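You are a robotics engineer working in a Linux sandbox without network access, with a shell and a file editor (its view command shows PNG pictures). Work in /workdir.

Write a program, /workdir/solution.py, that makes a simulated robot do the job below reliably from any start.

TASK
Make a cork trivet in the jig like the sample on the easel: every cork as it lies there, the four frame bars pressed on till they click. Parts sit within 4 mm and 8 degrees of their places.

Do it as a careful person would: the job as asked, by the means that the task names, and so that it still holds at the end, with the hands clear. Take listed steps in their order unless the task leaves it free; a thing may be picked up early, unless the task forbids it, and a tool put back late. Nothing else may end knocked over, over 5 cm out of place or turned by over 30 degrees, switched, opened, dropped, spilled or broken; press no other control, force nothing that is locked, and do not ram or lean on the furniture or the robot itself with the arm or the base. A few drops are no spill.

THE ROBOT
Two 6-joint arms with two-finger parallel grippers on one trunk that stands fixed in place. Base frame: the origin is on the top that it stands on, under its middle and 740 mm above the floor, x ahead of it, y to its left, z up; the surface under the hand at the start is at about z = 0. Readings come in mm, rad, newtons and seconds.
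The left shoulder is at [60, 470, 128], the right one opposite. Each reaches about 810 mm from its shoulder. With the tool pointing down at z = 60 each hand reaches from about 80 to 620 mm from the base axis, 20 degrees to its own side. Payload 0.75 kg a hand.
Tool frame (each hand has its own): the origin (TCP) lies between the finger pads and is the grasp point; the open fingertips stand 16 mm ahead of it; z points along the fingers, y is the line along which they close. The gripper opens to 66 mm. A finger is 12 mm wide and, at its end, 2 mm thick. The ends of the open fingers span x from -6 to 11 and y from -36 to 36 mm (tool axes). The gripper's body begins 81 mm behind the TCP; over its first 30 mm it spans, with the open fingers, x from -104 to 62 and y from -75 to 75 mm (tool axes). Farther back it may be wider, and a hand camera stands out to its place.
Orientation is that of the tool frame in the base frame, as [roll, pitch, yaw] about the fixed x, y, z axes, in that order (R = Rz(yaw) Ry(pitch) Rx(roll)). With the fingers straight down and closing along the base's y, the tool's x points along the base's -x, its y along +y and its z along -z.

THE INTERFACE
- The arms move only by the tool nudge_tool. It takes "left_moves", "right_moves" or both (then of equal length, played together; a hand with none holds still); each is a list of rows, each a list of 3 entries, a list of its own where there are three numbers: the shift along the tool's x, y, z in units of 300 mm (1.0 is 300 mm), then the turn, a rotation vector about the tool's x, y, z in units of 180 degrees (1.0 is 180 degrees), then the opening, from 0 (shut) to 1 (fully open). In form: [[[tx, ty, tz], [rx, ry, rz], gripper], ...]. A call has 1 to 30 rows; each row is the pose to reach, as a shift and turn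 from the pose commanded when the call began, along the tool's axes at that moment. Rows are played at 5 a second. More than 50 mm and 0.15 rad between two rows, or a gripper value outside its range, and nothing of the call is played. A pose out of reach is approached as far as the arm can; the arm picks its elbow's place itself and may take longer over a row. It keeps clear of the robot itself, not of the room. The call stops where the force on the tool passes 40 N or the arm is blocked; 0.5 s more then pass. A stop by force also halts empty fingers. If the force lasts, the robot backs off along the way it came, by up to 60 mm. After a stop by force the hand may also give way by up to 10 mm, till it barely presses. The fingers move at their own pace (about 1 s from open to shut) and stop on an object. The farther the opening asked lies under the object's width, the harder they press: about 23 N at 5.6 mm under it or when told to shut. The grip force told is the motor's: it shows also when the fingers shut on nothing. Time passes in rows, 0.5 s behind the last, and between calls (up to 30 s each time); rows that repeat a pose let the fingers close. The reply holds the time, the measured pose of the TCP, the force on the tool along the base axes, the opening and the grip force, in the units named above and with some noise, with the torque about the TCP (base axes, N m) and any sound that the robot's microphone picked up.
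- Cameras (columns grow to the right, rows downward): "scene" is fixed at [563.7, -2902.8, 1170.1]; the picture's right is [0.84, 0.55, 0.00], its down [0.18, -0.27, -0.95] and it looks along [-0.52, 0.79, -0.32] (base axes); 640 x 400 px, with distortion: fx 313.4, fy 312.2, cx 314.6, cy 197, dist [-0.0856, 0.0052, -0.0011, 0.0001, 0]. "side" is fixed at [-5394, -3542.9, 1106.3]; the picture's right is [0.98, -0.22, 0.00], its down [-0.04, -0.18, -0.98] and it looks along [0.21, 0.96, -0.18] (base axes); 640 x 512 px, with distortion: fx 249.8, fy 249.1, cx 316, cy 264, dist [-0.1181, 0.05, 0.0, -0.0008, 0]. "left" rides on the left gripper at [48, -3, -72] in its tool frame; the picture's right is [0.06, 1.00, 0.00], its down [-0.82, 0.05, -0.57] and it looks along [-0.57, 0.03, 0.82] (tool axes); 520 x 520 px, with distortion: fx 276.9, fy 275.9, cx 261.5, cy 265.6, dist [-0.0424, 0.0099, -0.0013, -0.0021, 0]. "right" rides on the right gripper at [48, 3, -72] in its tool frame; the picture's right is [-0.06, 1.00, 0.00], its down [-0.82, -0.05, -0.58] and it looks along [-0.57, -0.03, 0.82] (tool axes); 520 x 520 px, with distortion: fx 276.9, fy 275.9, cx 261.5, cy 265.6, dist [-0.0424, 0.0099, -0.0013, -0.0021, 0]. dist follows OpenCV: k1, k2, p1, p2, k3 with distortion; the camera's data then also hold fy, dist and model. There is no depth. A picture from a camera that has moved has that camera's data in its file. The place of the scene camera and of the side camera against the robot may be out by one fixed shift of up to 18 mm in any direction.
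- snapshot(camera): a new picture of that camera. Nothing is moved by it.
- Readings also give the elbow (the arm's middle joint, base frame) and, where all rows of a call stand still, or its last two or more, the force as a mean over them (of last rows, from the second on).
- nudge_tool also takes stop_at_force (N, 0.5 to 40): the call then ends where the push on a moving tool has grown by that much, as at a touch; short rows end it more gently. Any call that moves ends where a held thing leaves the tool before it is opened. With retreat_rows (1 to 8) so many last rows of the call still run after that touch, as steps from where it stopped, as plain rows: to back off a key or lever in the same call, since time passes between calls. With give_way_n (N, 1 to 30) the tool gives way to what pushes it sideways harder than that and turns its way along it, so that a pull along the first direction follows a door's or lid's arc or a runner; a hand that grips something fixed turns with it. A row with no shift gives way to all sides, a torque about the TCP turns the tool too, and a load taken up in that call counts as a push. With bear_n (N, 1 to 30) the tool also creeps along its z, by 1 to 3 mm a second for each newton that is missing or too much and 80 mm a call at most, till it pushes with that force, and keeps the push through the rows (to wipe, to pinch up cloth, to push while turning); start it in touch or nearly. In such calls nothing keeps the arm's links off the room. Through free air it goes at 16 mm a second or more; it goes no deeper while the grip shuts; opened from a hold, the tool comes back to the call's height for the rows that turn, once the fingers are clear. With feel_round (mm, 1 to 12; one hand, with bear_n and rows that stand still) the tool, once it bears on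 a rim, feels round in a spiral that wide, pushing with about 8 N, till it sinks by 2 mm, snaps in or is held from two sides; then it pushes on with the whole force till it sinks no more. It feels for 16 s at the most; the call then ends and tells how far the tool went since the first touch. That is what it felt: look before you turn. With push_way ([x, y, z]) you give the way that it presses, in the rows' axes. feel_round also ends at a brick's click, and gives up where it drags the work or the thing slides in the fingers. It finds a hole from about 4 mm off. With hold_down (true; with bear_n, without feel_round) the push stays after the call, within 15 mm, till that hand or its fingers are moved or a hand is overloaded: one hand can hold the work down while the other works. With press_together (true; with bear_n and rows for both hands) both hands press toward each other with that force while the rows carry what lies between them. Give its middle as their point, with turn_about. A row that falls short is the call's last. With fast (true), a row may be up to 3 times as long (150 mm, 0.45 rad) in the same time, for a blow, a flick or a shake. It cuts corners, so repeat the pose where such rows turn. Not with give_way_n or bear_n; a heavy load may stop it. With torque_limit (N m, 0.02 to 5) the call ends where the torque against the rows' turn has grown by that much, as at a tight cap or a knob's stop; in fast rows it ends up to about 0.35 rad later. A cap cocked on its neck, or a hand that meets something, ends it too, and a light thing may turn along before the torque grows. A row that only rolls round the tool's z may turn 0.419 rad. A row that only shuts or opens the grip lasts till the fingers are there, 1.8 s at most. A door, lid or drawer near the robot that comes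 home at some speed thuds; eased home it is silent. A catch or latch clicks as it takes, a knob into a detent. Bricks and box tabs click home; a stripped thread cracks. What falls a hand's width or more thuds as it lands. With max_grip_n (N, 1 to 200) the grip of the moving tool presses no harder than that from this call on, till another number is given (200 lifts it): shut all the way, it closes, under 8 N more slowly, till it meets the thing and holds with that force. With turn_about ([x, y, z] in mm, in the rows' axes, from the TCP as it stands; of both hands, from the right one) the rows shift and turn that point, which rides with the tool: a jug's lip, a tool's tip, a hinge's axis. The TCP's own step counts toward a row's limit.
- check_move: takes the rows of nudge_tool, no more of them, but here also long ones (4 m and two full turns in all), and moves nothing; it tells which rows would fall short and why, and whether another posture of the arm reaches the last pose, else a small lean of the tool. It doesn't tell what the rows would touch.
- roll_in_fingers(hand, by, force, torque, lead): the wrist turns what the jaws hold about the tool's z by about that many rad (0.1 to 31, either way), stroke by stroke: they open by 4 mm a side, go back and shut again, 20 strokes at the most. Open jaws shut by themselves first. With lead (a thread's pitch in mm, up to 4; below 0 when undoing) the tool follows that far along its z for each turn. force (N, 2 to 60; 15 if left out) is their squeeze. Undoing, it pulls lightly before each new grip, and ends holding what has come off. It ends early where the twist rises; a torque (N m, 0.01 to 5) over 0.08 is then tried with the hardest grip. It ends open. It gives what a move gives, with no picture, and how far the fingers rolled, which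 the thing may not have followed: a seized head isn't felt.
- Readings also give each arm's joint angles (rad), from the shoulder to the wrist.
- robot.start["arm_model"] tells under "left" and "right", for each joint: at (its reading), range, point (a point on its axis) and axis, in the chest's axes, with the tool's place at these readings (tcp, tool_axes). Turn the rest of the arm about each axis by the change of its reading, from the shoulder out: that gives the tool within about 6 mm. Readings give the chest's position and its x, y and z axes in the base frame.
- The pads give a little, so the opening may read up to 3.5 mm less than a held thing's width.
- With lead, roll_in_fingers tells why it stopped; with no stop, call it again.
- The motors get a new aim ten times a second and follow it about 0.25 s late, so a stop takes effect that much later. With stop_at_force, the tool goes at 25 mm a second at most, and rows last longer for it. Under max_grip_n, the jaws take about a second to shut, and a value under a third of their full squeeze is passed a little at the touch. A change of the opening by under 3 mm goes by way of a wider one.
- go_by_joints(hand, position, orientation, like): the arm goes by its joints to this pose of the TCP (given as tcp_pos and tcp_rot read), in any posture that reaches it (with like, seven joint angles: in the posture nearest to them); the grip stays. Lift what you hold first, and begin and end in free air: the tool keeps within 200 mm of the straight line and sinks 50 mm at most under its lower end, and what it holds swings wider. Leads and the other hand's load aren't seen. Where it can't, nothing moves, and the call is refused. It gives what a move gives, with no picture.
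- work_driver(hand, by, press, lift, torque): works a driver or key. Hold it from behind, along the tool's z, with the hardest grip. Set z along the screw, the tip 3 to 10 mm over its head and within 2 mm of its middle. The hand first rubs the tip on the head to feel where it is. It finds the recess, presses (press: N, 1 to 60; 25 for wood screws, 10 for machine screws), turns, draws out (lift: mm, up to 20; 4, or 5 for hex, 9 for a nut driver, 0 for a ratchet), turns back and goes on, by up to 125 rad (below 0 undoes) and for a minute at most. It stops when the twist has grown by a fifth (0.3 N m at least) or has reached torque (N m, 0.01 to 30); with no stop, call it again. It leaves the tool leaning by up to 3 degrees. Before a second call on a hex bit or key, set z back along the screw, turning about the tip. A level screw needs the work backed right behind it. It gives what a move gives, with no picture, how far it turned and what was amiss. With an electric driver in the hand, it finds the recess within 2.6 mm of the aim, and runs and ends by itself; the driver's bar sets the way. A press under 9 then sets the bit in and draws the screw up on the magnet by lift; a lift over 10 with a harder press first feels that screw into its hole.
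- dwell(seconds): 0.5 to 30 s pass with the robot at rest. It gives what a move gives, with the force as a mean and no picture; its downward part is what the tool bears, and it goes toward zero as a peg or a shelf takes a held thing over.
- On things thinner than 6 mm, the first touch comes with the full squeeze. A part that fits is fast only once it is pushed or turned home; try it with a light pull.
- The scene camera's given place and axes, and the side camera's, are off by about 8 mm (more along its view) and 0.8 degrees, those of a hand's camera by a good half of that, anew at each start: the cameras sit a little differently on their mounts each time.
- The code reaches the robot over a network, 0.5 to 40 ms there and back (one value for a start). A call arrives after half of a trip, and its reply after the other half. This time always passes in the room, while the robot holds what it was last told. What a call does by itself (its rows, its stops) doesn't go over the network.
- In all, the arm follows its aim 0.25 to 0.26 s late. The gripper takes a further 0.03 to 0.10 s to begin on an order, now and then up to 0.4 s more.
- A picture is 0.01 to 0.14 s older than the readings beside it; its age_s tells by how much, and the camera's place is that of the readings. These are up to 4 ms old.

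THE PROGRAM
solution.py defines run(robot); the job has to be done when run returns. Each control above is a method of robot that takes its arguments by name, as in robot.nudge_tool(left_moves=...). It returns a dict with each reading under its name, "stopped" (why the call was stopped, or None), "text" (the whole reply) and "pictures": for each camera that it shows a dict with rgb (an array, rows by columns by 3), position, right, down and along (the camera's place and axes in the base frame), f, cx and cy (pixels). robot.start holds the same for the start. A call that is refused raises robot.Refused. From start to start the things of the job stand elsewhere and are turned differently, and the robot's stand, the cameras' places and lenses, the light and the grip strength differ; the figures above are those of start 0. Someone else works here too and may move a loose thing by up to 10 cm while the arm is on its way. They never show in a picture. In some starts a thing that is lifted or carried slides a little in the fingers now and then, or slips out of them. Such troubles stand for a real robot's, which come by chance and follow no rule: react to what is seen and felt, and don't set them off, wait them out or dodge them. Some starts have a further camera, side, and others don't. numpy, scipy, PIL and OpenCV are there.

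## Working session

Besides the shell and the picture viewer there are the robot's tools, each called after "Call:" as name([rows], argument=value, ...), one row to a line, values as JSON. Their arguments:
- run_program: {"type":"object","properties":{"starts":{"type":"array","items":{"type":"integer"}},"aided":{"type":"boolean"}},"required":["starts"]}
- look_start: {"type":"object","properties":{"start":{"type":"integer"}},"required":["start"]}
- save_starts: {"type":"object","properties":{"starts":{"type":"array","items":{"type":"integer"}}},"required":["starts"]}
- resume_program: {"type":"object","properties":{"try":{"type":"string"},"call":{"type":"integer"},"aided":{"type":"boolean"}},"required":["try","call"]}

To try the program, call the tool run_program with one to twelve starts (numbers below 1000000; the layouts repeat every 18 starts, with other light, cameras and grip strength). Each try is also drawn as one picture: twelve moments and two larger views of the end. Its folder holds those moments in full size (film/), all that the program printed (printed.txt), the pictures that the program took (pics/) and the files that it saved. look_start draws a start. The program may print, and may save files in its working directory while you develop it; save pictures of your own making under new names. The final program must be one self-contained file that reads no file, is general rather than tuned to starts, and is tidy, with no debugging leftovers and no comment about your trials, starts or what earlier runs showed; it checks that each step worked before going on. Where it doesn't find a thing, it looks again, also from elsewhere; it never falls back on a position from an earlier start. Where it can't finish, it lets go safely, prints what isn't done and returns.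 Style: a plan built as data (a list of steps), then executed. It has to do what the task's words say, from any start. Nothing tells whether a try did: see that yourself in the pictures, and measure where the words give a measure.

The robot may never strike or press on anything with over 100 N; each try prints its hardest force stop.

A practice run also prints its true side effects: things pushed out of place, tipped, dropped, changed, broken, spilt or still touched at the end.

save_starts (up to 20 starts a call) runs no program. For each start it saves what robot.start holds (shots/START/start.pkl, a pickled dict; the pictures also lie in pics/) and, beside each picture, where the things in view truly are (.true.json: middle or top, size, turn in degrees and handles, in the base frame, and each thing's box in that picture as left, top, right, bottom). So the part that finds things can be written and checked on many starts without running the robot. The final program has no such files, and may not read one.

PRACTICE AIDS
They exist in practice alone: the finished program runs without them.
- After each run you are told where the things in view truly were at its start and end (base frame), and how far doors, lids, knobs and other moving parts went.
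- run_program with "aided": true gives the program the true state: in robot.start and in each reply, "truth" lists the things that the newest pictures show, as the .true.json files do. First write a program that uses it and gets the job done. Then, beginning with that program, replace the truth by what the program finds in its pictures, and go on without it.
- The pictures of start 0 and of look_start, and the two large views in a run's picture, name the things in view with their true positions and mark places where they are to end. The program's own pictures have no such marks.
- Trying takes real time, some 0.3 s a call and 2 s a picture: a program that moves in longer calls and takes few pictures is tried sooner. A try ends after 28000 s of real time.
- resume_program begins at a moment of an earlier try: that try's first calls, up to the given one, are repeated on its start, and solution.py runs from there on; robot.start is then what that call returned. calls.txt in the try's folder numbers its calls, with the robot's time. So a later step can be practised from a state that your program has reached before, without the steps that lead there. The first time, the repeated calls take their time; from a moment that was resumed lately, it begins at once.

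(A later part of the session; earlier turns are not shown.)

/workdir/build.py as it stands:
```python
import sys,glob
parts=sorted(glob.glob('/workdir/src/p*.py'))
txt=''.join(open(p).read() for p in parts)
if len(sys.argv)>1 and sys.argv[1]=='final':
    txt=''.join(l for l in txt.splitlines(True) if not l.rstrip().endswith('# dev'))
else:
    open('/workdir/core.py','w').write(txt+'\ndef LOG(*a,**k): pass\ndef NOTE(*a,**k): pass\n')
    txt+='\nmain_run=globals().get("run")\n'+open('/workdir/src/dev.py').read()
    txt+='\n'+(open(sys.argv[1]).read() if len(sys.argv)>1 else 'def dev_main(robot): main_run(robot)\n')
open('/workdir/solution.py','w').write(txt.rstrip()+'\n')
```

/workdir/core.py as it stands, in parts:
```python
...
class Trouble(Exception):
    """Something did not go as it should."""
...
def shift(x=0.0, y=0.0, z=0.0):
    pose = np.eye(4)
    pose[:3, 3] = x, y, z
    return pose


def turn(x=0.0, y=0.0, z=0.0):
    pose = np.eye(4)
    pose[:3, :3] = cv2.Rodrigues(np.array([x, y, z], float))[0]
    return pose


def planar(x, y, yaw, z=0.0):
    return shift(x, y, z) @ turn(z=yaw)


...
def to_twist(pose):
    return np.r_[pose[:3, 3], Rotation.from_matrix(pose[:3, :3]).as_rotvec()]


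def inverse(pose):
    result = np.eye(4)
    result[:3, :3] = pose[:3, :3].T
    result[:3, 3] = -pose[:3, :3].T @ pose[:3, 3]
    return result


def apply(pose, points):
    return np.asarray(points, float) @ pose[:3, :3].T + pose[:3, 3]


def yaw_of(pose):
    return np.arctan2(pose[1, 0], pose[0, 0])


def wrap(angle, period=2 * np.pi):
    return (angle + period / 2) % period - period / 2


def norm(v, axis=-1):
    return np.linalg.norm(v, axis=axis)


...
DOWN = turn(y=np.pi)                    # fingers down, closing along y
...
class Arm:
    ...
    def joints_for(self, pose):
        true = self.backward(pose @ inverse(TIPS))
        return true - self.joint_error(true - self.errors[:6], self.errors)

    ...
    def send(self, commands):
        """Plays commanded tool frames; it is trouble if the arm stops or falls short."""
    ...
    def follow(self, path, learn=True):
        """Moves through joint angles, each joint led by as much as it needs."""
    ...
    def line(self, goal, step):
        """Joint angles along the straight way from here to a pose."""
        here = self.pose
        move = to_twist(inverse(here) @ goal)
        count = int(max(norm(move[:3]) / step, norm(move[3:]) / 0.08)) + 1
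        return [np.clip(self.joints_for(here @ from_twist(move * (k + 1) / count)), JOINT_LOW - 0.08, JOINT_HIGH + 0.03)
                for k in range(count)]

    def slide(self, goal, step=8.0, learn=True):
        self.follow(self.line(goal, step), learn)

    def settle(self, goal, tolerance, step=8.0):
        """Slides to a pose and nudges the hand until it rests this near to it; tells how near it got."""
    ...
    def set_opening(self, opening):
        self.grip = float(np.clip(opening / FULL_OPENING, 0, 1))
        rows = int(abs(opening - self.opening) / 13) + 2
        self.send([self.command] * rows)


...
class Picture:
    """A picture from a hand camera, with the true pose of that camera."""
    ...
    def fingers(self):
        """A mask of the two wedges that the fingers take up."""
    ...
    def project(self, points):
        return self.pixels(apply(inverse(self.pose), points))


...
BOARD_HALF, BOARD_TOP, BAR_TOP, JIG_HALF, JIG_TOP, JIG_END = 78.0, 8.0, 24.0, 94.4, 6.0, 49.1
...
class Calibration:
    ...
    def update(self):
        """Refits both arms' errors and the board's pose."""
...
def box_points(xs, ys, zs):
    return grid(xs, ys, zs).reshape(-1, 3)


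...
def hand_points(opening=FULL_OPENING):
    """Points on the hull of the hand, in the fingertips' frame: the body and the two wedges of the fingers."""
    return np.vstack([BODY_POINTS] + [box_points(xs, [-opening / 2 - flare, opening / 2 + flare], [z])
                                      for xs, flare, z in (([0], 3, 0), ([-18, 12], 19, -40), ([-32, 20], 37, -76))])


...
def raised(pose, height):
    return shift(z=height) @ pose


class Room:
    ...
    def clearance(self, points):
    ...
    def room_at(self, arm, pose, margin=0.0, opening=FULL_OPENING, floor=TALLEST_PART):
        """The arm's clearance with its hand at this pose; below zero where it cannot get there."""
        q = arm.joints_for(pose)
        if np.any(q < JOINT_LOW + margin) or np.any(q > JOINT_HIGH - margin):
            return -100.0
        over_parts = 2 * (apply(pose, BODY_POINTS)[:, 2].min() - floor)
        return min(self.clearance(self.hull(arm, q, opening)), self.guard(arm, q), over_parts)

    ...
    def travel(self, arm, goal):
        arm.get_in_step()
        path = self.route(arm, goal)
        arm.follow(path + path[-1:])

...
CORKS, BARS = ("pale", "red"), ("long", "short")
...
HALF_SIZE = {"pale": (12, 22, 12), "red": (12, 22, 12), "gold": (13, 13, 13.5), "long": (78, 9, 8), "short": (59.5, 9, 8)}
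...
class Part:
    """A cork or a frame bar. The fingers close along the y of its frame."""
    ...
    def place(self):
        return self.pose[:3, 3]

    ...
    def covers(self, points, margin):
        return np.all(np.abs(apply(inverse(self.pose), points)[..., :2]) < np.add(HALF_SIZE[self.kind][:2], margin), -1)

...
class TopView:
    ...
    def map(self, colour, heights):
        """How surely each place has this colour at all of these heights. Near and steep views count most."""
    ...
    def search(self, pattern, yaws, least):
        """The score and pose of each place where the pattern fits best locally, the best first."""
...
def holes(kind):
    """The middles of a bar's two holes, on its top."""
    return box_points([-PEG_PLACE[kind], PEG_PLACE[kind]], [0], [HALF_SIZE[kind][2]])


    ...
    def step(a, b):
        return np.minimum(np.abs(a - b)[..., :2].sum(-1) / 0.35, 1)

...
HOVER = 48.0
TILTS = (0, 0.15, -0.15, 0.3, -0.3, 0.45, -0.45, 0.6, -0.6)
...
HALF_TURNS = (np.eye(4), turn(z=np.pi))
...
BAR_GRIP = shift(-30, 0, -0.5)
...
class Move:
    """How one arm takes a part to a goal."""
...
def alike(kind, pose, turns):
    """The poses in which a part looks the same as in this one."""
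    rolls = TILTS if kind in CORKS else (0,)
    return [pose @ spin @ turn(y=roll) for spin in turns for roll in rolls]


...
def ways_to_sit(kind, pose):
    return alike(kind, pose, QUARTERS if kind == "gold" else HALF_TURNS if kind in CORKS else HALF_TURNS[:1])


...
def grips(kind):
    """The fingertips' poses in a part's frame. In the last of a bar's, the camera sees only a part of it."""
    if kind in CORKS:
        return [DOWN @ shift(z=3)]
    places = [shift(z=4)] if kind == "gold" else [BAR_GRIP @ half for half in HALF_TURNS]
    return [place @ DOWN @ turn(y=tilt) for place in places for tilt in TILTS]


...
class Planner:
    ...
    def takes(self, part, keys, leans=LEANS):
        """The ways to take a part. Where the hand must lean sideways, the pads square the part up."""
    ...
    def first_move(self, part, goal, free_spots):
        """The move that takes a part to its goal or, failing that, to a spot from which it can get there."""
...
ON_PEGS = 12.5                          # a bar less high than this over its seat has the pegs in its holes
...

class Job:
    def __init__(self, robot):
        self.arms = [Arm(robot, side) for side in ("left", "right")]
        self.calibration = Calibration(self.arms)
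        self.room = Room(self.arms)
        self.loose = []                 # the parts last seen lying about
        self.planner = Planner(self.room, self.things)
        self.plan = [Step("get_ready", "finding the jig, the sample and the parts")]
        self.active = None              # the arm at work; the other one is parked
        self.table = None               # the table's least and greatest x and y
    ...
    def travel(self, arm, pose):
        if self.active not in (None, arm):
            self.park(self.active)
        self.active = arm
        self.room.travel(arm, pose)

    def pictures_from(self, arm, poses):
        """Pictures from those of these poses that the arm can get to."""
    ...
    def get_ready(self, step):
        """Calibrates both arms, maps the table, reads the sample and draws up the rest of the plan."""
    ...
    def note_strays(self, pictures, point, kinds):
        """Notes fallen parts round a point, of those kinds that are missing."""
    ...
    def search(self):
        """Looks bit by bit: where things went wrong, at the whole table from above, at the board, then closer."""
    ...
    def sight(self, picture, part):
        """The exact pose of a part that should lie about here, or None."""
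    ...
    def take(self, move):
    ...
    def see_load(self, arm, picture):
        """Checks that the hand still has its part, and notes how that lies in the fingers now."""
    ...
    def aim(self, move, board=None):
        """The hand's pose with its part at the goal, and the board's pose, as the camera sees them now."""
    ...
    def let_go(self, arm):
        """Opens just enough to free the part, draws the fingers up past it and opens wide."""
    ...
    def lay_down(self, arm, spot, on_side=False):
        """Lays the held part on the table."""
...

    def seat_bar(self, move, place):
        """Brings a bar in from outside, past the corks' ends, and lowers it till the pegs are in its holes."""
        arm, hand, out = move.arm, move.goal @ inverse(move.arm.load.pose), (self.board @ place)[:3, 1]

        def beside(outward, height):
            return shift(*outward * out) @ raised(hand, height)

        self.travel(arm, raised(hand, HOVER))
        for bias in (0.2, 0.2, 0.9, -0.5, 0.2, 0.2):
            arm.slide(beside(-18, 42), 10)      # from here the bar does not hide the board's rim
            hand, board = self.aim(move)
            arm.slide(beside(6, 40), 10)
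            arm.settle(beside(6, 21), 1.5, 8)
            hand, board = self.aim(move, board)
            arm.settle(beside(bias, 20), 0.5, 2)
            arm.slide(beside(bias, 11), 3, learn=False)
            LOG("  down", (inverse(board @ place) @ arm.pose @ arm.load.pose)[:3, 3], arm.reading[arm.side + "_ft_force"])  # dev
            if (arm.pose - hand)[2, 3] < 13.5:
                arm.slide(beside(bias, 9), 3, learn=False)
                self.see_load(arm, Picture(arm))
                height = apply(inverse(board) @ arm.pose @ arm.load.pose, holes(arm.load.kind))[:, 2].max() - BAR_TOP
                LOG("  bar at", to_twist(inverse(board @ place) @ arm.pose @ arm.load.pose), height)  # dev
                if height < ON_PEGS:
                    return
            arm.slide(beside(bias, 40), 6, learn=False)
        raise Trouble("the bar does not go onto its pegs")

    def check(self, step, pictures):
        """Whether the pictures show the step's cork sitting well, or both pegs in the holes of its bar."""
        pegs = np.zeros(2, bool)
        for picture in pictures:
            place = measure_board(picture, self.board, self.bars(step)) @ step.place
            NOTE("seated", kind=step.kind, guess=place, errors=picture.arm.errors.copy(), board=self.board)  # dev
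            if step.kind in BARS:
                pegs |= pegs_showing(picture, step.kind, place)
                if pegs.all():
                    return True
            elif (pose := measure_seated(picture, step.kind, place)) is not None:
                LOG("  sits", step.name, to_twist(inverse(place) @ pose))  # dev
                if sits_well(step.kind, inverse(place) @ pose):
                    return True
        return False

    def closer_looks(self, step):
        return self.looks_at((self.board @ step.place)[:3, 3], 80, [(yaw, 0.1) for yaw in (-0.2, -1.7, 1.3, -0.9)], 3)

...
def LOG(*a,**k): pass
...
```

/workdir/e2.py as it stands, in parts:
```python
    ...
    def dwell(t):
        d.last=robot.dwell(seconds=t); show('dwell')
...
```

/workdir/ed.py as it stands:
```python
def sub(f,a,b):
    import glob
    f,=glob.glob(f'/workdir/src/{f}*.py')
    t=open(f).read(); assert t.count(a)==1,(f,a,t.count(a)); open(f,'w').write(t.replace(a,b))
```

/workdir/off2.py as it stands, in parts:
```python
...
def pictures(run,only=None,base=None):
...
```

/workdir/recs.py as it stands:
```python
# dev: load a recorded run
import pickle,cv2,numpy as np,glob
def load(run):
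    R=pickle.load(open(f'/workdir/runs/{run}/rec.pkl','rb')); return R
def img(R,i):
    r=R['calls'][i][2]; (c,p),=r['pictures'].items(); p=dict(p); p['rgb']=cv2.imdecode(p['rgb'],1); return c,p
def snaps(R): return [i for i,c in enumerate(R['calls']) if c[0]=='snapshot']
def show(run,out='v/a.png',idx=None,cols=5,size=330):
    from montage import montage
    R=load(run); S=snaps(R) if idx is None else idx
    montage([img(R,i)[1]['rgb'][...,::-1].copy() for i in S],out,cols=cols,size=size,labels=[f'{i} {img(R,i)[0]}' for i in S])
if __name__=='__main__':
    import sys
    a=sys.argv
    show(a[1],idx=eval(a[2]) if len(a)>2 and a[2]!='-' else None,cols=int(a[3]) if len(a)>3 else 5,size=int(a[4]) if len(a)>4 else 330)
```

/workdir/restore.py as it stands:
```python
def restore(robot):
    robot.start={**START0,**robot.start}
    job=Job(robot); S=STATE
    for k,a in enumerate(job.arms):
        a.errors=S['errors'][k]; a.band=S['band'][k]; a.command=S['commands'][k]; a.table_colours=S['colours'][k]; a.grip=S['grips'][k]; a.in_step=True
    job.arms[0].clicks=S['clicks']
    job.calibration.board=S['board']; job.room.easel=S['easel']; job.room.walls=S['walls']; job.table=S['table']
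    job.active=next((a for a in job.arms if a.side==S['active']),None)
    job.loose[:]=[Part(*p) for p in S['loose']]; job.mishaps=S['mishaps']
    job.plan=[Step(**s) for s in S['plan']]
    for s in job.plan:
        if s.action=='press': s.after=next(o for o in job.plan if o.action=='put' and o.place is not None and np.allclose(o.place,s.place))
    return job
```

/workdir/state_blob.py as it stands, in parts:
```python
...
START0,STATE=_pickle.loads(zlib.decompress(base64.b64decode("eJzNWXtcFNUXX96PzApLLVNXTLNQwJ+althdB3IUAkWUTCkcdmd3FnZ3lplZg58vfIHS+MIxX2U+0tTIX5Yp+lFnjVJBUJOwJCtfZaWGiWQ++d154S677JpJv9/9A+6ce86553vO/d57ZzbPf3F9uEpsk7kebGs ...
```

```bash
cd /workdir; cat > e7.py <<'E'
from ed import sub
import re
s=open('src/p9_job.py').read()
a=s.index('    def seat_bar('); b=s.index('    def check(')
new='''    def seat_bar(self, move, place):
        """Brings a bar in from outside, past the corks' ends, and lowers it in small circles till the pegs find its holes."""
        arm, hand, out = move.arm, move.goal @ inverse(move.arm.load.pose), (self.board @ place)[:3, 1]

        def beside(outward, height):
            return shift(*outward * out) @ raised(hand, height)

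        self.travel(arm, raised(hand, HOVER))
        for _ in range(3):
            arm.slide(beside(-18, 42), 10)      # from here the bar does not hide the board's rim
            hand, board = self.aim(move)
            arm.slide(beside(6, 40), 10)
            arm.settle(beside(6, 21), 1.5, 8)
            hand, board = self.aim(move, board)
            arm.settle(beside(0.2, 20), 0.8, 2)
            for radius in (1.3, 2.0):
                hands = [board @ place @ offset @ inverse(arm.load.pose) for offset in circling(radius, 16, 9)]
                arm.follow([arm.joints_for(pose) for pose in hands], learn=False)
                self.see_load(arm, Picture(arm))
                height = apply(inverse(board) @ arm.pose @ arm.load.pose, holes(arm.load.kind))[:, 2].max() - BAR_TOP
                LOG("  bar at", radius, to_twist(inverse(board @ place) @ arm.pose @ arm.load.pose), height)  # dev
                if height < ON_PEGS:
                    return
            arm.slide(beside(0, 40), 6, learn=False)
        raise Trouble("the bar does not go onto its pegs")

'''
s=s[:a]+new+s[b:]
s=s.replace('''class Job:
''','''def circling(radius, top, bottom):
    """Offsets that sink from one height to another in six circles, which swell and die away, and sway meanwhile."""
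    share = np.r_[np.linspace(0, 1, 52), 1]
    sizes, angles = radius * np.sin(np.pi * share ** 0.8), 12 * np.pi * share
    return [planar(size * np.cos(angle), size * np.sin(angle), size * np.sin(0.62 * angle) / 100, height)
            for size, angle, height in zip(sizes, angles, top + share * (bottom - top))]


class Job:
''')
open('src/p9_job.py','w').write(s)
E
python e7.py; python build.py; cat > y4.py <<'E'
# offline job from a noted state
import core as C,numpy as np,time
from core import *
from recs import *
np.set_printoptions(precision=2,suppress=True,linewidth=200)
class Fake: Refused=Exception
def offline(run,call):
    R=load(run); S=[n for n in R['notes'] if n['tag']=='state' and n['call']<=call][-1]
    rb=Fake(); rb.start={**R['start'],**[c[2] for c in R['calls'][:S['call']+1] if c[0]=='nudge_tool'][-1]}
    g=dict(vars(C)); g.update(START0=R['start'],STATE=S); exec(open('restore.py').read(),g); job=g['restore'](rb)
    def spots(kind):
        x,y,z=HALF_SIZE[kind]; outline=box_points(np.linspace(-x,x,5),[-y,y],[0])
        sp=[planar(*p,z) for p in box_points(range(60,520,24),range(-400,401,24),np.arange(6)*np.pi/6)]
        def free(p):
            pts=apply(p,outline)
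            return np.abs(apply(inverse(job.board),pts)[:,:2]).max(1).min()>120 and job.room.clearance(pts)>24 and not any(o.covers(pts,30).any() for o in job.loose)
        return [p for p in sp if free(p)]
    job.free_spots=cache(spots); return job
if __name__=='__main__':
    job=offline('024_start0',368)
    for p in job.loose:
        if p.kind=='short': bar=p
    keys=list(itertools.product(job.arms,range(18)))
    print(bar.place,yaw_of(bar.pose),{(a.side,k):round(v[0],2) for (a,k),v in job.planner.takes(bar,keys).items()})
    for r in (70,75,80,85,90,100):
        out=''
        for th in range(-90,91,15):
            t=np.radians(th); c=Part('pale',planar(r*np.cos(t),r*np.sin(t),t,12))
            w=job.planner.takes(c,[(a,0) for a in job.arms]); out+=f' {min([v[0] for v in w.values()],default=9.9):.1f}'
        print(r,out)
E
python y4.py
```

```text
[ 661.   -231.63    8.  ] 2.303834612632515 {}
70  9.9 9.9 9.9 9.9 9.9 9.9 9.9 9.9 9.9 9.9 9.9 9.9 9.9
75  9.9 9.9 9.9 9.9 9.9 9.9 9.9 9.9 9.9 9.9 9.9 9.9 9.9
80  9.9 9.9 9.9 9.9 9.9 9.9 9.9 9.9 9.9 9.9 9.9 9.9 9.9
85  1.2 1.2 1.2 1.2 1.2 1.2 10.3 10.3 1.2 10.4 10.4 1.2 1.2
90  1.0 1.0 1.0 1.0 1.0 1.0 7.6 7.6 1.0 7.6 7.7 1.0 1.1
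100  0.8 0.8 0.7 0.7 0.7 0.7 1.4 0.7 0.7 0.7 0.7 0.8 0.8
```

```bash
cd /workdir; python - <<'E'
import off2, core as C, numpy as np, cv2
R,arms,P=off2.pictures('024_start0',only=[301,303,383,385])
ims=[]
for i,p in P.items():
    im=np.clip(p.rgb*1.5,0,255).astype(np.uint8)[...,::-1].copy()
    for r,z,col in ((55,0,(0,255,0)),(55,40,(0,255,255)),(40,100,(255,0,255)),(20,200,(0,0,255))):
        a=np.linspace(0,2*np.pi,40); px=p.project(np.c_[r*np.cos(a),r*np.sin(a),0*a+z])
        for u in px: cv2.circle(im,tuple(u.astype(int).tolist()),1,col,-1)
    ims.append(im)
cv2.imwrite('v/a.png',np.hstack(ims[:3]))
E
```

```text
(no output)
```

View /workdir/v/a.png

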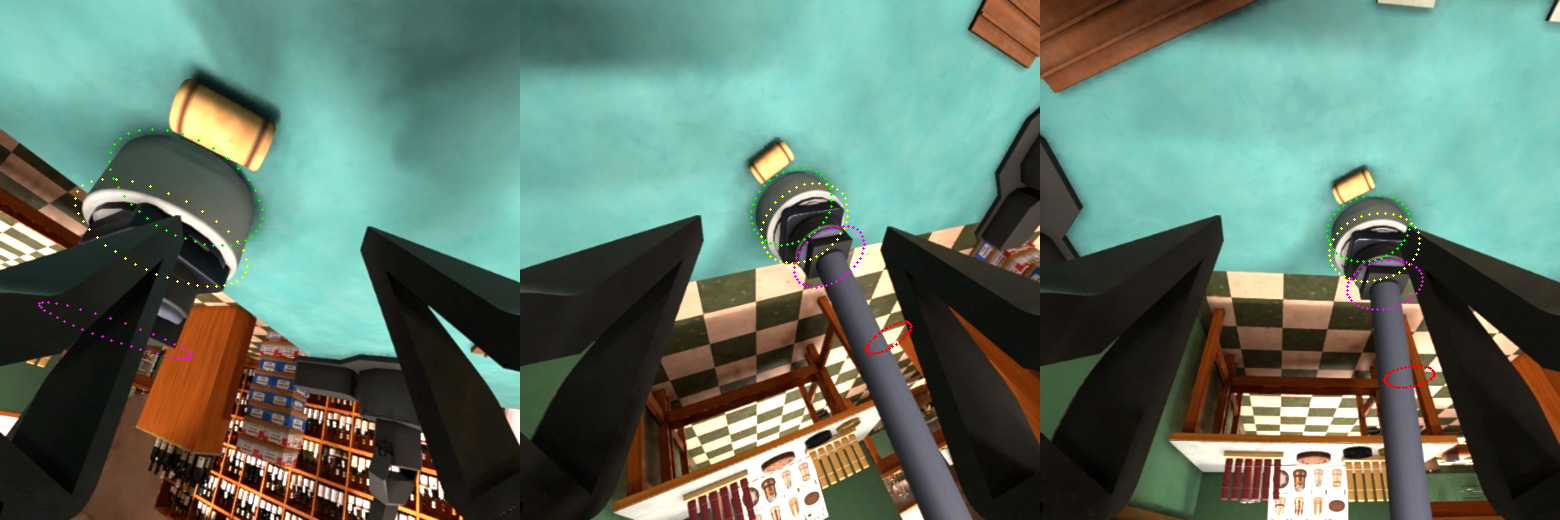

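```bash
cd /workdir; grep -l "'probe'" *.py; python - <<'E'
import glob,re,numpy as np
from recs import *
import core as C
for d in sorted(glob.glob('runs/0[01]*/rec.pkl'),key=lambda d:-int(d[5:8])):
    import os
    if os.path.getsize(d)>3e6: continue
    R=load(d.split('/')[1]); N=[n for n in R['notes'] if isinstance(n,dict) and n['tag']=='probe' and n['name'][0]=='trunk']
    if N:
        print(d,len(N)); 
        for n in N[::7][:9]: print(n['name'],n['text'][:260].replace('\n',' '))
        break
E
```

```text
d4.py
runs/018_start8/rec.pkl 60
('trunk', 17, -80, -165) every row is in reach
('trunk', 17, -80, 45) every row is in reach
('trunk', 17, -30, -105) left hand would fall short: row 28, 29, 30 (row 28: the arm would meet the robot's body; short by 7.0 mm and 0.0 rad; no clear posture reaches the last pose from here)
('trunk', 17, -30, 105) left hand would fall short: row 3, 4, 5, 6, 7, 8, 9, 10, 11, 12, 13, 14, 15, 16, 17, 18, 19, 20, 21, 22, 23, 24, 25, 26, 27, 28, 29, 30 (row 3: joint 6 at its end (1 is at the shoulder); short by 23.0 mm and 0.017 rad; no clear posture reaches the last pose fr
('trunk', 17, 20, -45) left hand would fall short: row 28, 29, 30 (row 28: the arm would meet the robot's body; short by 5.0 mm and 0.0 rad; no clear posture reaches the last pose from here)
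('trunk', 17, 20, 165) left hand would fall short: row 2, 3, 4, 5, 6, 7, 8, 9, 10, 11, 12, 13, 14, 15, 16, 17, 18, 19, 20, 21, 22, 23, 24, 25, 26, 27, 28, 29, 30 (row 2: joint 6 at its end (1 is at the shoulder); short by 4.0 mm and 0.489 rad; another posture of the arm reaches the 
('trunk', 17, 80, 15) every row is in reach
('trunk', 17, 140, -135) every row is in reach
('trunk', 17, 140, 75) every row is in reach
```

```bash
cd /workdir; python - <<'E'
import re,numpy as np
from recs import *
import core as C
from core import *
R=load('018_start8'); N=[n for n in R['notes'] if n['tag']=='probe' and n['name'][0]=='trunk']
for n in N:
    m=re.search(r'row (\d+): the arm would meet',n['text'])
    if m:
        k=int(m[1])-3; pts=apply(n['poses'][k],hand_points()); r=np.hypot(pts[:,0],pts[:,1]); j=np.argsort(r)[:2]
        print(n['name'][2:],n['poses'][k][0,3].round(),[(round(r[i]),round(pts[i,2])) for i in j])
    elif 'every row' in n['text']:
        pts=apply(n['poses'][-1],hand_points()); r=np.hypot(pts[:,0],pts[:,1]); j=r.argmin()
        if r[j]<45: print('   ok',n['name'][2:],round(r[j]),round(pts[j,2]))
E
```

```text
   ok (-80, -165) 27 112
   ok (-80, -135) 37 112
   ok (-80, -105) 20 112
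   ok (-80, -75) 40 144
   ok (-80, -15) 40 144
   ok (-80, 15) 20 112
   ok (-80, 45) 37 112
   ok (-80, 75) 27 112
   ok (-30, -165) 21 178
(-30, -135) 95.0 [(13, 144), (13, 112)]
(-30, -105) 90.0 [(17, 112), (17, 144)]
(-30, -75) 85.0 [(9, 112), (9, 144)]
   ok (-30, -45) 12 109
   ok (-30, -15) 19 109
   ok (-30, 15) 15 112
(-30, 45) 90.0 [(18, 112), (18, 144)]
(-30, 75) 90.0 [(23, 112), (23, 144)]
(20, -165) 115.0 [(22, 178), (22, 114)]
   ok (20, -135) 14 178
(20, -105) 95.0 [(10, 112), (10, 144)]
(20, -75) 95.0 [(20, 112), (20, 144)]
(20, -45) 90.0 [(10, 112), (10, 144)]
   ok (20, -15) 13 112
   ok (20, 15) 23 112
   ok (20, 45) 12 112
(20, 75) 90.0 [(17, 144), (17, 112)]
   ok (80, -165) 30 114
(80, -135) 90.0 [(25, 114), (25, 178)]
   ok (80, -105) 30 114
   ok (80, -75) 27 112
   ok (80, -45) 37 112
   ok (80, -15) 20 112
   ok (80, 15) 40 144
   ok (80, 75) 40 144
   ok (140, -135) 36 114
   ok (140, -105) 36 114
```

```bash
cd /workdir; cat > e8.py <<'E'
from ed import sub
sub('p5','gaps = [np.hypot(x, y) - 55]','gaps = [np.hypot(x, y) - 36, np.maximum(np.hypot(x, y) - 55, z - 45)]')
sub('p8','''    """The fingertips' poses in a part's frame. In the last of a bar's, the camera sees only a part of it."""
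    if kind in CORKS:
        return [DOWN @ shift(z=3)]
    places = [shift(z=4)] if kind == "gold" else [BAR_GRIP @ half for half in HALF_TURNS]
    return [place @ DOWN @ turn(y=tilt) for place in places for tilt in TILTS]
''','''    """The fingertips' poses in a part's frame.

    A bar has four sets: in the second the camera sees only a part of it, and the last two, by
    its end, only serve to fetch it nearer.
    """
    if kind in CORKS:
        return [DOWN @ shift(z=3)]
    by_end = shift(14 - HALF_SIZE[kind][0], 0, -0.5)
    places = [shift(z=4)] if kind == "gold" else [place @ half for place in (BAR_GRIP, by_end) for half in HALF_TURNS]
    return [place @ DOWN @ turn(y=tilt) for place in places for tilt in TILTS]


def fingertips(hand, opening):
    return apply(hand, box_points([-5, 5], [-opening / 2 - 2, opening / 2 + 2], [0]))
''')
sub('p8','''        fingers = apply(hand, box_points([-5, 5], [-part.opening / 2 - 2, part.opening / 2 + 2], [0]))
        effort = self.effort(arm, hand, part.opening) if fingers[:, 2].min() > 1.5 else np.inf
''','''        fingers = fingertips(hand, part.opening)
        effort = self.effort(arm, hand, part.opening) if fingers[:, 2].min() > 1 else np.inf
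''')
sub('p8','''                    hand = pose @ holds[k] @ turn(x=lean)
''','''                    hand = pose @ holds[k] @ turn(x=lean)
                    hand = raised(hand, np.clip(2 - fingertips(hand, part.opening)[:, 2].min(), 0, 3))
''')
sub('p8','''+ 0.6 * (k >= len(TILTS))''','''+ 0.6 * (k // len(TILTS))''')
sub('p8','''        puts = self.puts(kind, ways_to_sit(kind, goal), keys)
''','''        puts = self.puts(kind, ways_to_sit(kind, goal), [key for key in keys if key[1] < 2 * len(TILTS)])
''')
sub('p7s','''        taken = sum(other.covers(rows[:, :3], 3) & (np.abs(wrap(rows[:, 3] - yaw_of(other.pose), np.pi)) < 0.15)
                    & (rows[:, 2] < other.place[2] + 10) for other in known if other.kind in BARS)
''','''        taken = sum(other.covers(rows[:, :3], 3) & (np.abs(wrap(rows[:, 3] - yaw_of(other.pose), np.pi)) < 0.15)
                    for other in known if other.kind in BARS)
''')
sub('p9','''    def off_board(self, part):
        return np.abs(apply(inverse(self.board), part.place)[:2]).max() > BOARD_HALF + 5
''','''    def on_table(self, part):
        return np.all((self.table[0] < part.place[:2]) & (part.place[:2] < self.table[1]))

    def off_board(self, part):
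        return np.abs(apply(inverse(self.board), part.place)[:2]).max() > BOARD_HALF + 5
''')
sub('p9','if self.off_board(part)]','if self.on_table(part) and self.off_board(part)]')
sub('p9','            if stray is not None:','            if stray is not None and self.on_table(stray):')
sub('p9','self.table = (-80, right + 20), (far, left)','self.table = (-70, right + 20), (far, left)')
sub('p9','''        self.letdowns = []  ''','''        self.fumbled = set()            # the kinds of part of which one may have fallen
        self.letdowns = []  ''')
sub('p9','self.note_strays(pictures, point, BARS)','self.note_strays(pictures, point, [kind for kind in BARS if kind in self.fumbled])')
sub('p9','self.room.room_at(arm, pose) > 10','self.room.room_at(arm, pose) > 6')
sub('p9','''            move = self.planner.first_move(part, goal, self.free_spots)
            if move is None:
                self.loose.remove(part)
                self.letdowns.append(part)
                continue
            LOG("  move", move.arm.side, move.cost, move.final, part.place, part.score)  # dev
            move.arm.grip = 1.0
            self.travel(move.arm, raised(move.taking, HOVER))
            if part.rough:
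                return move
            picture = Picture(move.arm)
''','''            move = self.planner.first_move(part, goal, self.free_spots)
            LOG("  move", *((move.arm.side, move.cost, move.final) if move else ["none"]), part.place, part.score)  # dev
            picture = move and next(self.pictures_from(move.arm, [raised(move.taking, HOVER)]), None)
            if picture is None:
                self.loose.remove(part)
                self.letdowns.append(part)
                continue
            if part.rough:
                return move
''')
sub('p9','if not 12 < arm.opening < 26:','if not 13 < arm.opening < 19:')
sub('p9','''    def let_go(self, arm):
        """Opens just enough to free the part, draws the fingers up past it and opens wide."""
        width, arm.load = arm.load.width, None
        arm.set_opening(width + 5)
''','''    def let_go(self, arm, spare=5):
        """Opens enough to free the part, draws the fingers up past it and opens wide."""
        width, arm.load = arm.load.width, None
        arm.set_opening(width + spare)
''')
sub('p9','''astray=on_side))
        self.let_go(arm)
''','''astray=on_side))
        self.let_go(arm, 22 if kind in CORKS else 5)        # a cork that is brushed rolls away
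''')
sub('p9','''                if move.final:
                    (self.seat_bar if step.kind in BARS else self.seat_cork)(move, step.place)
                    self.let_go(move.arm)
                    break
                self.lay_down(move.arm, move.goal)
            except Trouble:
                self.planner.failures.append((move.arm, move.arm.pose))
                raise
        else:
            raise Trouble("the part cannot be brought within reach")
        if not self.check(step, itertools.chain([Picture(move.arm)], self.closer_looks(step))):
            raise Trouble("the part is not seen sitting in its place")
''','''                if move.final:
                    return self.seat(move, step)
                self.lay_down(move.arm, move.goal)
            except Trouble:
                self.planner.failures.append((move.arm, move.arm.pose))
                self.fumbled.add(step.kind)
                raise
        raise Trouble("the part cannot be brought within reach")
''')
sub('p9','''    def put(self, step):
''','''    def seat(self, move, step):
        """Sets the held part in its place, lets go and looks whether it sits there."""
        (self.seat_bar if step.kind in BARS else self.seat_cork)(move, step.place)
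        self.let_go(move.arm)
        if not self.check(step, itertools.chain([Picture(move.arm)], self.closer_looks(step))):
            raise Trouble("the part is not seen sitting in its place")

    def put(self, step):
''')
E
python e8.py; python build.py; time python y4.py
cat > d8.py <<'E'
# dev: how to lay a cork on the table so that it stays
def dev_main(robot):
    job=Job(robot); job.get_ready(job.plan[0]); rng=np.random.default_rng(3)
    arm=job.arms[0]; part=min((p for p in job.loose if p.kind=='pale'),key=lambda p:p.place[1])
    def true(near):
        T=[t for t in robot.truth if t['name']=='pale cork' and t['centre'][2]<15]
        return min(T,key=lambda t:norm(np.subtract(t['centre'],near)),default=None)
    for trial in range(24):
        if robot.clock>1200: break
        takes=job.planner.takes(part,[(arm,0)])
        if not takes: LOG('out of reach',part.place); break
        move=Move(0,arm,part,inverse(part.pose)@takes[arm,0][1],inverse(grips('pale')[0]),None,False)
        arm.grip=1.0; job.travel(arm,raised(move.taking,HOVER)); pose=job.sight(Picture(arm),part)
        if pose is None: LOG('unseen'); break
        part.pose=pose; job.take(move)
        while True:
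            spot=planar(rng.uniform(150,185),rng.uniform(0,60),rng.uniform(0,7),12)
            puts=job.planner.puts('pale',alike('pale',spot,HALF_TURNS),[(arm,0)])
            if puts and puts[arm,0][0]<0.5 and norm(spot[:2,3]-job.board[:2,3])>135: break
        spot=puts[arm,0][1]@move.held
        variant=trial%3
        job.travel(arm,raised(spot@inverse(arm.load.pose),HOVER)); job.see_load(arm,Picture(arm))
        hand=spot@inverse(arm.load.pose); arm.settle(raised(hand,15),2.5,10); arm.slide(raised(hand,(0,0,1.5)[variant]),4)
        if variant==2: arm.send([arm.command]*3)
        miss=(arm.pose-hand)[:3,3]; here=apply(arm.pose,arm.load.place)
        job.let_go(arm,(5,22,22)[variant]); Picture(arm); a=true(here); robot.dwell(seconds=12); Picture(arm); b=true(here) or a
        LOG('LAID',variant,miss,np.subtract(a['centre'],here),np.subtract(b['centre'],a['centre']))
        if norm(np.subtract(b['centre'],a['centre']))>2: robot.dwell(seconds=20); Picture(arm); c=true(here) or b; LOG('  then',np.subtract(c['centre'],b['centre'])); b=c
        part=Part('pale',planar(*b['centre'][:2],yaw_of(spot),12)); job.loose.append(part)
E
python build.py d8.py
```

```text
[ 661.   -231.63    8.  ] 2.303834612632515 {('right', 13): np.float64(1.76), ('right', 15): np.float64(2.45)}
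70  1.0 1.0 1.0 1.0 1.0 1.0 9.4 9.4 1.0 9.4 9.4 1.0 1.0
75  0.8 0.8 0.8 0.8 0.8 0.8 9.3 9.3 0.8 9.3 9.3 0.8 0.8
80  0.8 0.8 0.7 0.7 0.7 0.7 9.3 9.3 0.7 9.3 9.3 0.8 0.8
85  0.8 0.8 0.7 0.7 0.7 0.7 8.9 7.6 0.7 9.0 7.6 0.8 0.8
90  0.7 0.7 0.7 0.6 0.6 0.6 6.3 6.3 0.6 6.4 6.4 0.7 0.7
100  0.3 0.3 0.3 0.3 0.3 0.3 0.3 0.3 0.3 0.3 0.3 0.3 0.3
real	0m8.629s
user	0m8.610s
sys	0m0.200s
```

Call:
run_program(starts=[0,10], aided=true)

```text
start 0: the program ran to its end; ended at 856 s after 486 calls; force stops 0; side effects: none; picture: runs/026_start0/film.png
truly, at the start (base frame, mm): pale cork middle [304.0, 147.0, 18.0], turned 21.0 degrees; red cork middle [249.0, -292.0, 18.0], turned -13.0 degrees; pale cork middle [281.0, 207.0, 18.0], turned 21.0 degrees; pale cork middle [258.0, 267.0, 18.0], turned 21.0 degrees; red cork middle [264.0, -230.0, 18.0], turned -13.0 degrees; pale cork middle [236.0, 327.0, 18.0], turned 21.0 degrees; pale cork middle [252.0, 127.0, 18.0], turned 21.0 degrees; pale cork middle [229.0, 187.0, 18.0], turned 21.0 degrees; long frame bar middle [486.0, 343.0, 8.0], turned -20.0 degrees; long frame bar middle [483.0, 201.0, 8.0], turned 137.0 degrees; short frame bar middle [664.0, -230.0, 8.0], turned -138.0 degrees; short frame bar middle [374.0, -298.0, 8.0], turned -35.0 degrees; trivet board middle [320.0, -50.0, 12.0], turned -90.0 degrees; sample trivet middle [539.0, -46.0, 98.0], turned -101.0 degrees; cork rest middle [244.0, 227.0, 5.0], turned -69.0 degrees; cork rest middle [230.0, -255.0, 5.0], turned -103.0 degrees
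truly, at the end (base frame, mm): pale cork middle [303.0, 148.0, 18.0], turned 21.0 degrees; red cork middle [249.0, -292.0, 18.0], turned -13.0 degrees; pale cork middle [281.0, 207.0, 18.0], turned 21.0 degrees; pale cork middle [258.0, 267.0, 18.0], turned 21.0 degrees; red cork middle [264.0, -230.0, 18.0], turned -13.0 degrees; pale cork middle [235.0, 327.0, 18.0], turned 21.0 degrees; pale cork middle [172.0, 37.0, 12.0], turned -151.0 degrees; pale cork middle [228.0, 188.0, 18.0], turned 21.0 degrees; pale cork middle [206.0, 247.0, 18.0], turned 21.0 degrees; pale cork middle [183.0, 307.0, 18.0], turned 21.0 degrees; gold capped cork middle [330.0, -481.0, 14.0], turned 81.0 degrees; long frame bar middle [486.0, 343.0, 8.0], turned -20.0 degrees; long frame bar middle [483.0, 201.0, 8.0], turned 137.0 degrees; short frame bar middle [664.0, -230.0, 8.0], turned -138.0 degrees; short frame bar middle [374.0, -298.0, 8.0], turned -35.0 degrees; trivet board middle [320.0, -50.0, 12.0], turned -90.0 degrees

start 10: the program ran to its end; ended at 834 s after 487 calls; force stops 0; side effects: none; picture: runs/026_start10/film.png
truly, at the start (base frame, mm): pale cork middle [316.0, 149.0, 18.0], turned 4.0 degrees; red cork middle [372.0, -322.0, 18.0], turned 1.0 degrees; pale cork middle [311.0, 213.0, 18.0], turned 4.0 degrees; pale cork middle [306.0, 277.0, 18.0], turned 4.0 degrees; red cork middle [371.0, -258.0, 18.0], turned 1.0 degrees; pale cork middle [301.0, 341.0, 18.0], turned 4.0 degrees; pale cork middle [260.0, 145.0, 18.0], turned 4.0 degrees; red cork middle [316.0, -322.0, 18.0], turned 1.0 degrees; pale cork middle [255.0, 209.0, 18.0], turned 4.0 degrees; pale cork middle [250.0, 273.0, 18.0], turned 4.0 degrees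; red cork middle [315.0, -258.0, 18.0], turned 1.0 degrees; pale cork middle [245.0, 336.0, 18.0], turned 4.0 degrees; gold capped cork middle [484.0, -396.0, 14.0], turned 129.0 degrees; long frame bar middle [578.0, 142.0, 8.0], turned -2.0 degrees; long frame bar middle [462.0, 293.0, 8.0], turned -157.0 degrees; short frame bar middle [131.0, -277.0, 8.0], turned -133.0 degrees
truly, at the end (base frame, mm): pale cork middle [316.0, 150.0, 18.0], turned 4.0 degrees; red cork middle [372.0, -322.0, 18.0], turned 1.0 degrees; pale cork middle [311.0, 214.0, 18.0], turned 4.0 degrees; pale cork middle [306.0, 277.0, 18.0], turned 4.0 degrees; red cork middle [371.0, -258.0, 18.0], turned 1.0 degrees; pale cork middle [173.0, 34.0, 12.0], turned -151.0 degrees; red cork middle [316.0, -322.0, 18.0], turned 1.0 degrees; pale cork middle [255.0, 209.0, 18.0], turned 4.0 degrees; red cork middle [315.0, -258.0, 18.0], turned 1.0 degrees; pale cork middle [245.0, 337.0, 18.0], turned 4.0 degrees; gold capped cork middle [484.0, -396.0, 14.0], turned 129.0 degrees; long frame bar middle [578.0, 142.0, 8.0], turned -2.0 degrees; long frame bar middle [462.0, 293.0, 8.0], turned -157.0 degrees; short frame bar middle [131.0, -277.0, 8.0], turned -133.0 degrees; short frame bar middle [479.0, -267.0, 8.0], turned 163.0 degrees; trivet board middle [320.0, -50.0, 12.0], turned -90.0 degrees
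```

```bash
cd /workdir; cat runs/026_start*/log.txt | grep "LAID\|then\|unseen\|out of" | sed 's/  */ /g' | cut -d' ' -f3- | sort -k2,2 -s | cut -c1-90
```

```text
LAID 0 [ 0.6 -0.39 0.76] [ 1.4 -0.82 -0.76] [0. 0. 0.]
LAID 0 [0.71 0.2 0.03] [ 0.31 0.34 -0.03] [0. 0. 0.]
LAID 0 [ 0.08 -0.26 -0.56] [-0.47 0.69 0.57] [0. 0. 0.]
LAID 0 [0.6 0.68 0.3 ] [ 1.33 0.51 -0.29] [0. 0. 0.]
LAID 0 [-0.24 0.81 0.01] [ 0.8 0.71 -0.01] [0. 0. 0.]
LAID 0 [ 0.18 0.07 -0.22] [0.25 0.23 0.22] [0. 0. 0.]
LAID 0 [ 0.55 -0.1 -0.31] [0.96 0.59 0.31] [0. 0. 0.]
LAID 0 [ 0.73 -0.28 0.8 ] [ 0.43 1.02 -0.8 ] [0. 0. 0.]
LAID 0 [-0.34 -0.65 -0.1 ] [ 1.34 -0.55 0.1 ] [0. 0. 0.]
LAID 0 [-0.17 0.19 0.18] [ 1.2 -1.67 -0.18] [0. 0. 0.]
LAID 0 [-0.03 -0.15 1.02] [ 0.66 -0.42 -1.02] [0. 0. 0.]
LAID 0 [-0.51 0.31 0.46] [ 1.45 -0.13 -0.46] [0. 0. 0.]
LAID 0 [-0.01 -0.67 -0.37] [ 1.57 -0.84 0.37] [0. 0. 0.]
LAID 0 [ 0.11 -0.73 0.54] [ 1.34 -1. -0.54] [0. 0. 0.]
LAID 0 [-0.38 -0.66 0.01] [ 1.88 -0.86 -0.01] [0. 0. 0.]
LAID 0 [ 0.14 -0.14 1.37] [ 2.02 -0.11 -1.37] [0. 0. 0.]
LAID 1 [ 0.3 -0.08 -0.11] [-0.68 -0.56 0.11] [0. 0. 0.]
LAID 1 [ 0.6 -0.41 0.3 ] [ 0.34 0.2 -0.3 ] [0. 0. 0.]
LAID 1 [ 0.14 -0.11 0.54] [ 0.8 0.2 -0.54] [0. 0. 0.]
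LAID 1 [-0.02 -0.55 0.31] [ 0.92 0.08 -0.31] [0. 0. 0.]
LAID 1 [ 0.15 0.26 -0.19] [1.19 0.95 0.19] [0. 0. 0.]
LAID 1 [-0.56 0.8 -0.56] [-0.19 -0.42 0.56] [0. 0. 0.]
LAID 1 [0.24 0.36 0.58] [ 0.78 0.88 -0.57] [0. 0. 0.]
LAID 1 [0.9 0.06 0.22] [ 0.33 -0.2 -0.22] [0. 0. 0.]
LAID 1 [ 0.01 -0.57 0.94] [ 1.61 -0.08 -0.94] [0. 0. 0.]
LAID 1 [0.1 0.67 0.39] [ 0.82 0.15 -0.39] [0. 0. 0.]
LAID 1 [ 0.31 -0.94 0.73] [ 1.62 0.04 -0.73] [0. 0. 0.]
LAID 1 [-0.29 0.68 -0.2 ] [ 1.2 -1.13 0.2 ] [0. 0. 0.]
LAID 1 [ 0.22 -0.18 0.62] [ 2.13 0.38 -0.62] [0. 0. 0.]
LAID 1 [-0.4 0.22 0.8 ] [ 1.65 0.12 -0.8 ] [0. 0. 0.]
LAID 1 [-0.47 -0.2 0.58] [ 1.48 -0.58 -0.57] [0. 0. 0.]
LAID 1 [ 0.07 0.4 -0.06] [ 1.14 -0.54 0.07] [0. 0. 0.]
LAID 2 [0.37 0.12 1.73] [ 2.86 -3.7 -1.73] [0. 0. 0.]
LAID 2 [ 0.16 -0.18 1.79] [ 1.37 1.14 -1.79] [0. 0. 0.]
LAID 2 [-0.2 0.81 0.75] [-0.01 0.08 -0.74] [0. 0. 0.]
LAID 2 [0.36 0.8 1.02] [ 1.04 0.77 -1.02] [0. 0. 0.]
LAID 2 [-0.45 -0.37 1.49] [-0.45 0.17 -1.49] [0. 0. 0.]
LAID 2 [1.02 0.59 1.35] [ 0.87 1.52 -1.34] [0. 0. 0.]
LAID 2 [0.26 0.36 1.23] [ 0.43 0.82 -1.23] [0. 0. 0.]
LAID 2 [-0.13 0.48 0.78] [ 0.3 0.12 -0.78] [0. 0. 0.]
LAID 2 [-0.52 0.18 0.86] [ 1.76 0.24 -0.86] [0. 0. 0.]
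LAID 2 [-0.07 -0.11 1.42] [ 1.6 0.07 -1.42] [0. 0. 0.]
LAID 2 [-0.75 0.68 0.39] [ 1.53 -0.8 -0.39] [0. 0. 0.]
LAID 2 [-0.26 -0.34 0.03] [ 1.66 -0.1 -0.03] [0. 0. 0.]
LAID 2 [-0.84 0.58 0.51] [ 0.94 -0.78 -0.51] [0. 0. 0.]
LAID 2 [-1.13 -0.42 0.95] [ 0.99 -0.48 -0.95] [0. 0. 0.]
LAID 2 [0.14 0.23 0.51] [ 1.55 -0.03 -0.51] [0. 0. 0.]
LAID 2 [-0.26 -0.92 2.14] [ 1.41 -1.5 -2.14] [0. 0. 0.]
```

```bash
cd /workdir; cat > e9.py <<'E'
from ed import sub
sub('p9','''    def let_go(self, arm, spare=5):
        """Opens enough to free the part, draws the fingers up past it and opens wide."""
        width, arm.load = arm.load.width, None
        arm.set_opening(width + spare)
''','''    def let_go(self, arm):
        """Opens just enough to free the part, draws the fingers up past it and opens wide."""
        width, arm.load = arm.load.width, None
        arm.set_opening(width + 5)
''')
sub('p9','''        self.let_go(arm, 22 if kind in CORKS else 5)        # a cork that is brushed rolls away
''','''        self.let_go(arm)
''')
E
python e9.py; python build.py; cat > y5.py <<'E'
# map of where the planner finds no grip
import sys,cv2
from y4 import *
from multiprocessing import Pool
job=offline('024_start0',368); job.loose[:]=[]; job.planner.failures=[]
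for s in job.plan: s.done=False
def one(a):
    kind,x,y,yaw=a; p=Part(kind,planar(x,y,yaw,HALF_SIZE[kind][2])); pts=apply(p.pose,box_points(np.linspace(-1,1,5)*HALF_SIZE[kind][0],[-HALF_SIZE[kind][1],HALF_SIZE[kind][1]],[-5]))
    if job.room.clearance(pts)<4 or np.abs(apply(inverse(job.board),pts)[:,:2]).max(1).min()<98: return None
    ks=list(range(len(grips(kind))))
    for arm in sorted(job.arms,key=lambda a:norm(a.shoulder[:2]-[x,y])):
        if norm(arm.shoulder[:2]-[x,y])>830: continue
        for k in ks:
            w=job.planner.takes(p,[(arm,k)])
            if w: return w[arm,k][0]
    return 99
if __name__=='__main__':
    rng=np.random.default_rng(0); ims=[]
    for kind in ('pale','gold','short','long'):
        A=[(kind,rng.uniform(-30,760),rng.uniform(-600,600),rng.uniform(0,np.pi)) for _ in range(1300)]
        with Pool(2) as P: E=P.map(one,A,20)
        im=np.full((420,620,3),255,np.uint8); px=lambda x,y:(int(310-y/2),int(390-x/2))
        for (k,x,y,yaw),e in zip(A,E):
            if e is None: continue
            d=np.array([np.cos(yaw),np.sin(yaw)])*9 if kind!='pale' else np.array([-np.sin(yaw),np.cos(yaw)])*9
            cv2.line(im,px(x-d[0],y-d[1]),px(x+d[0],y+d[1]),(0,0,255) if e>50 else (0,170,255) if e>2 else (190,220,190),2)
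        for a in job.arms: cv2.circle(im,px(*a.shoulder[:2]),325,(200,0,0),1)
        cv2.putText(im,kind,(5,20),0,.6,(0,0,0)); ims.append(im)
    cv2.imwrite('v/a.png',np.vstack([np.hstack(ims[:2]),np.hstack(ims[2:])])); print(job.room.walls,job.table)
E
time python y5.py
```

```text
[(array([1, 0]), np.float64(762.9989339380126)), (array([0, 1]), np.float64(567.3674507229154))] ((-80, np.float64(-648.6325492770846)), (np.float64(762.9989339380126), np.float64(567.3674507229154)))
real	0m49.606s
user	1m35.807s
sys	0m0.482s
```

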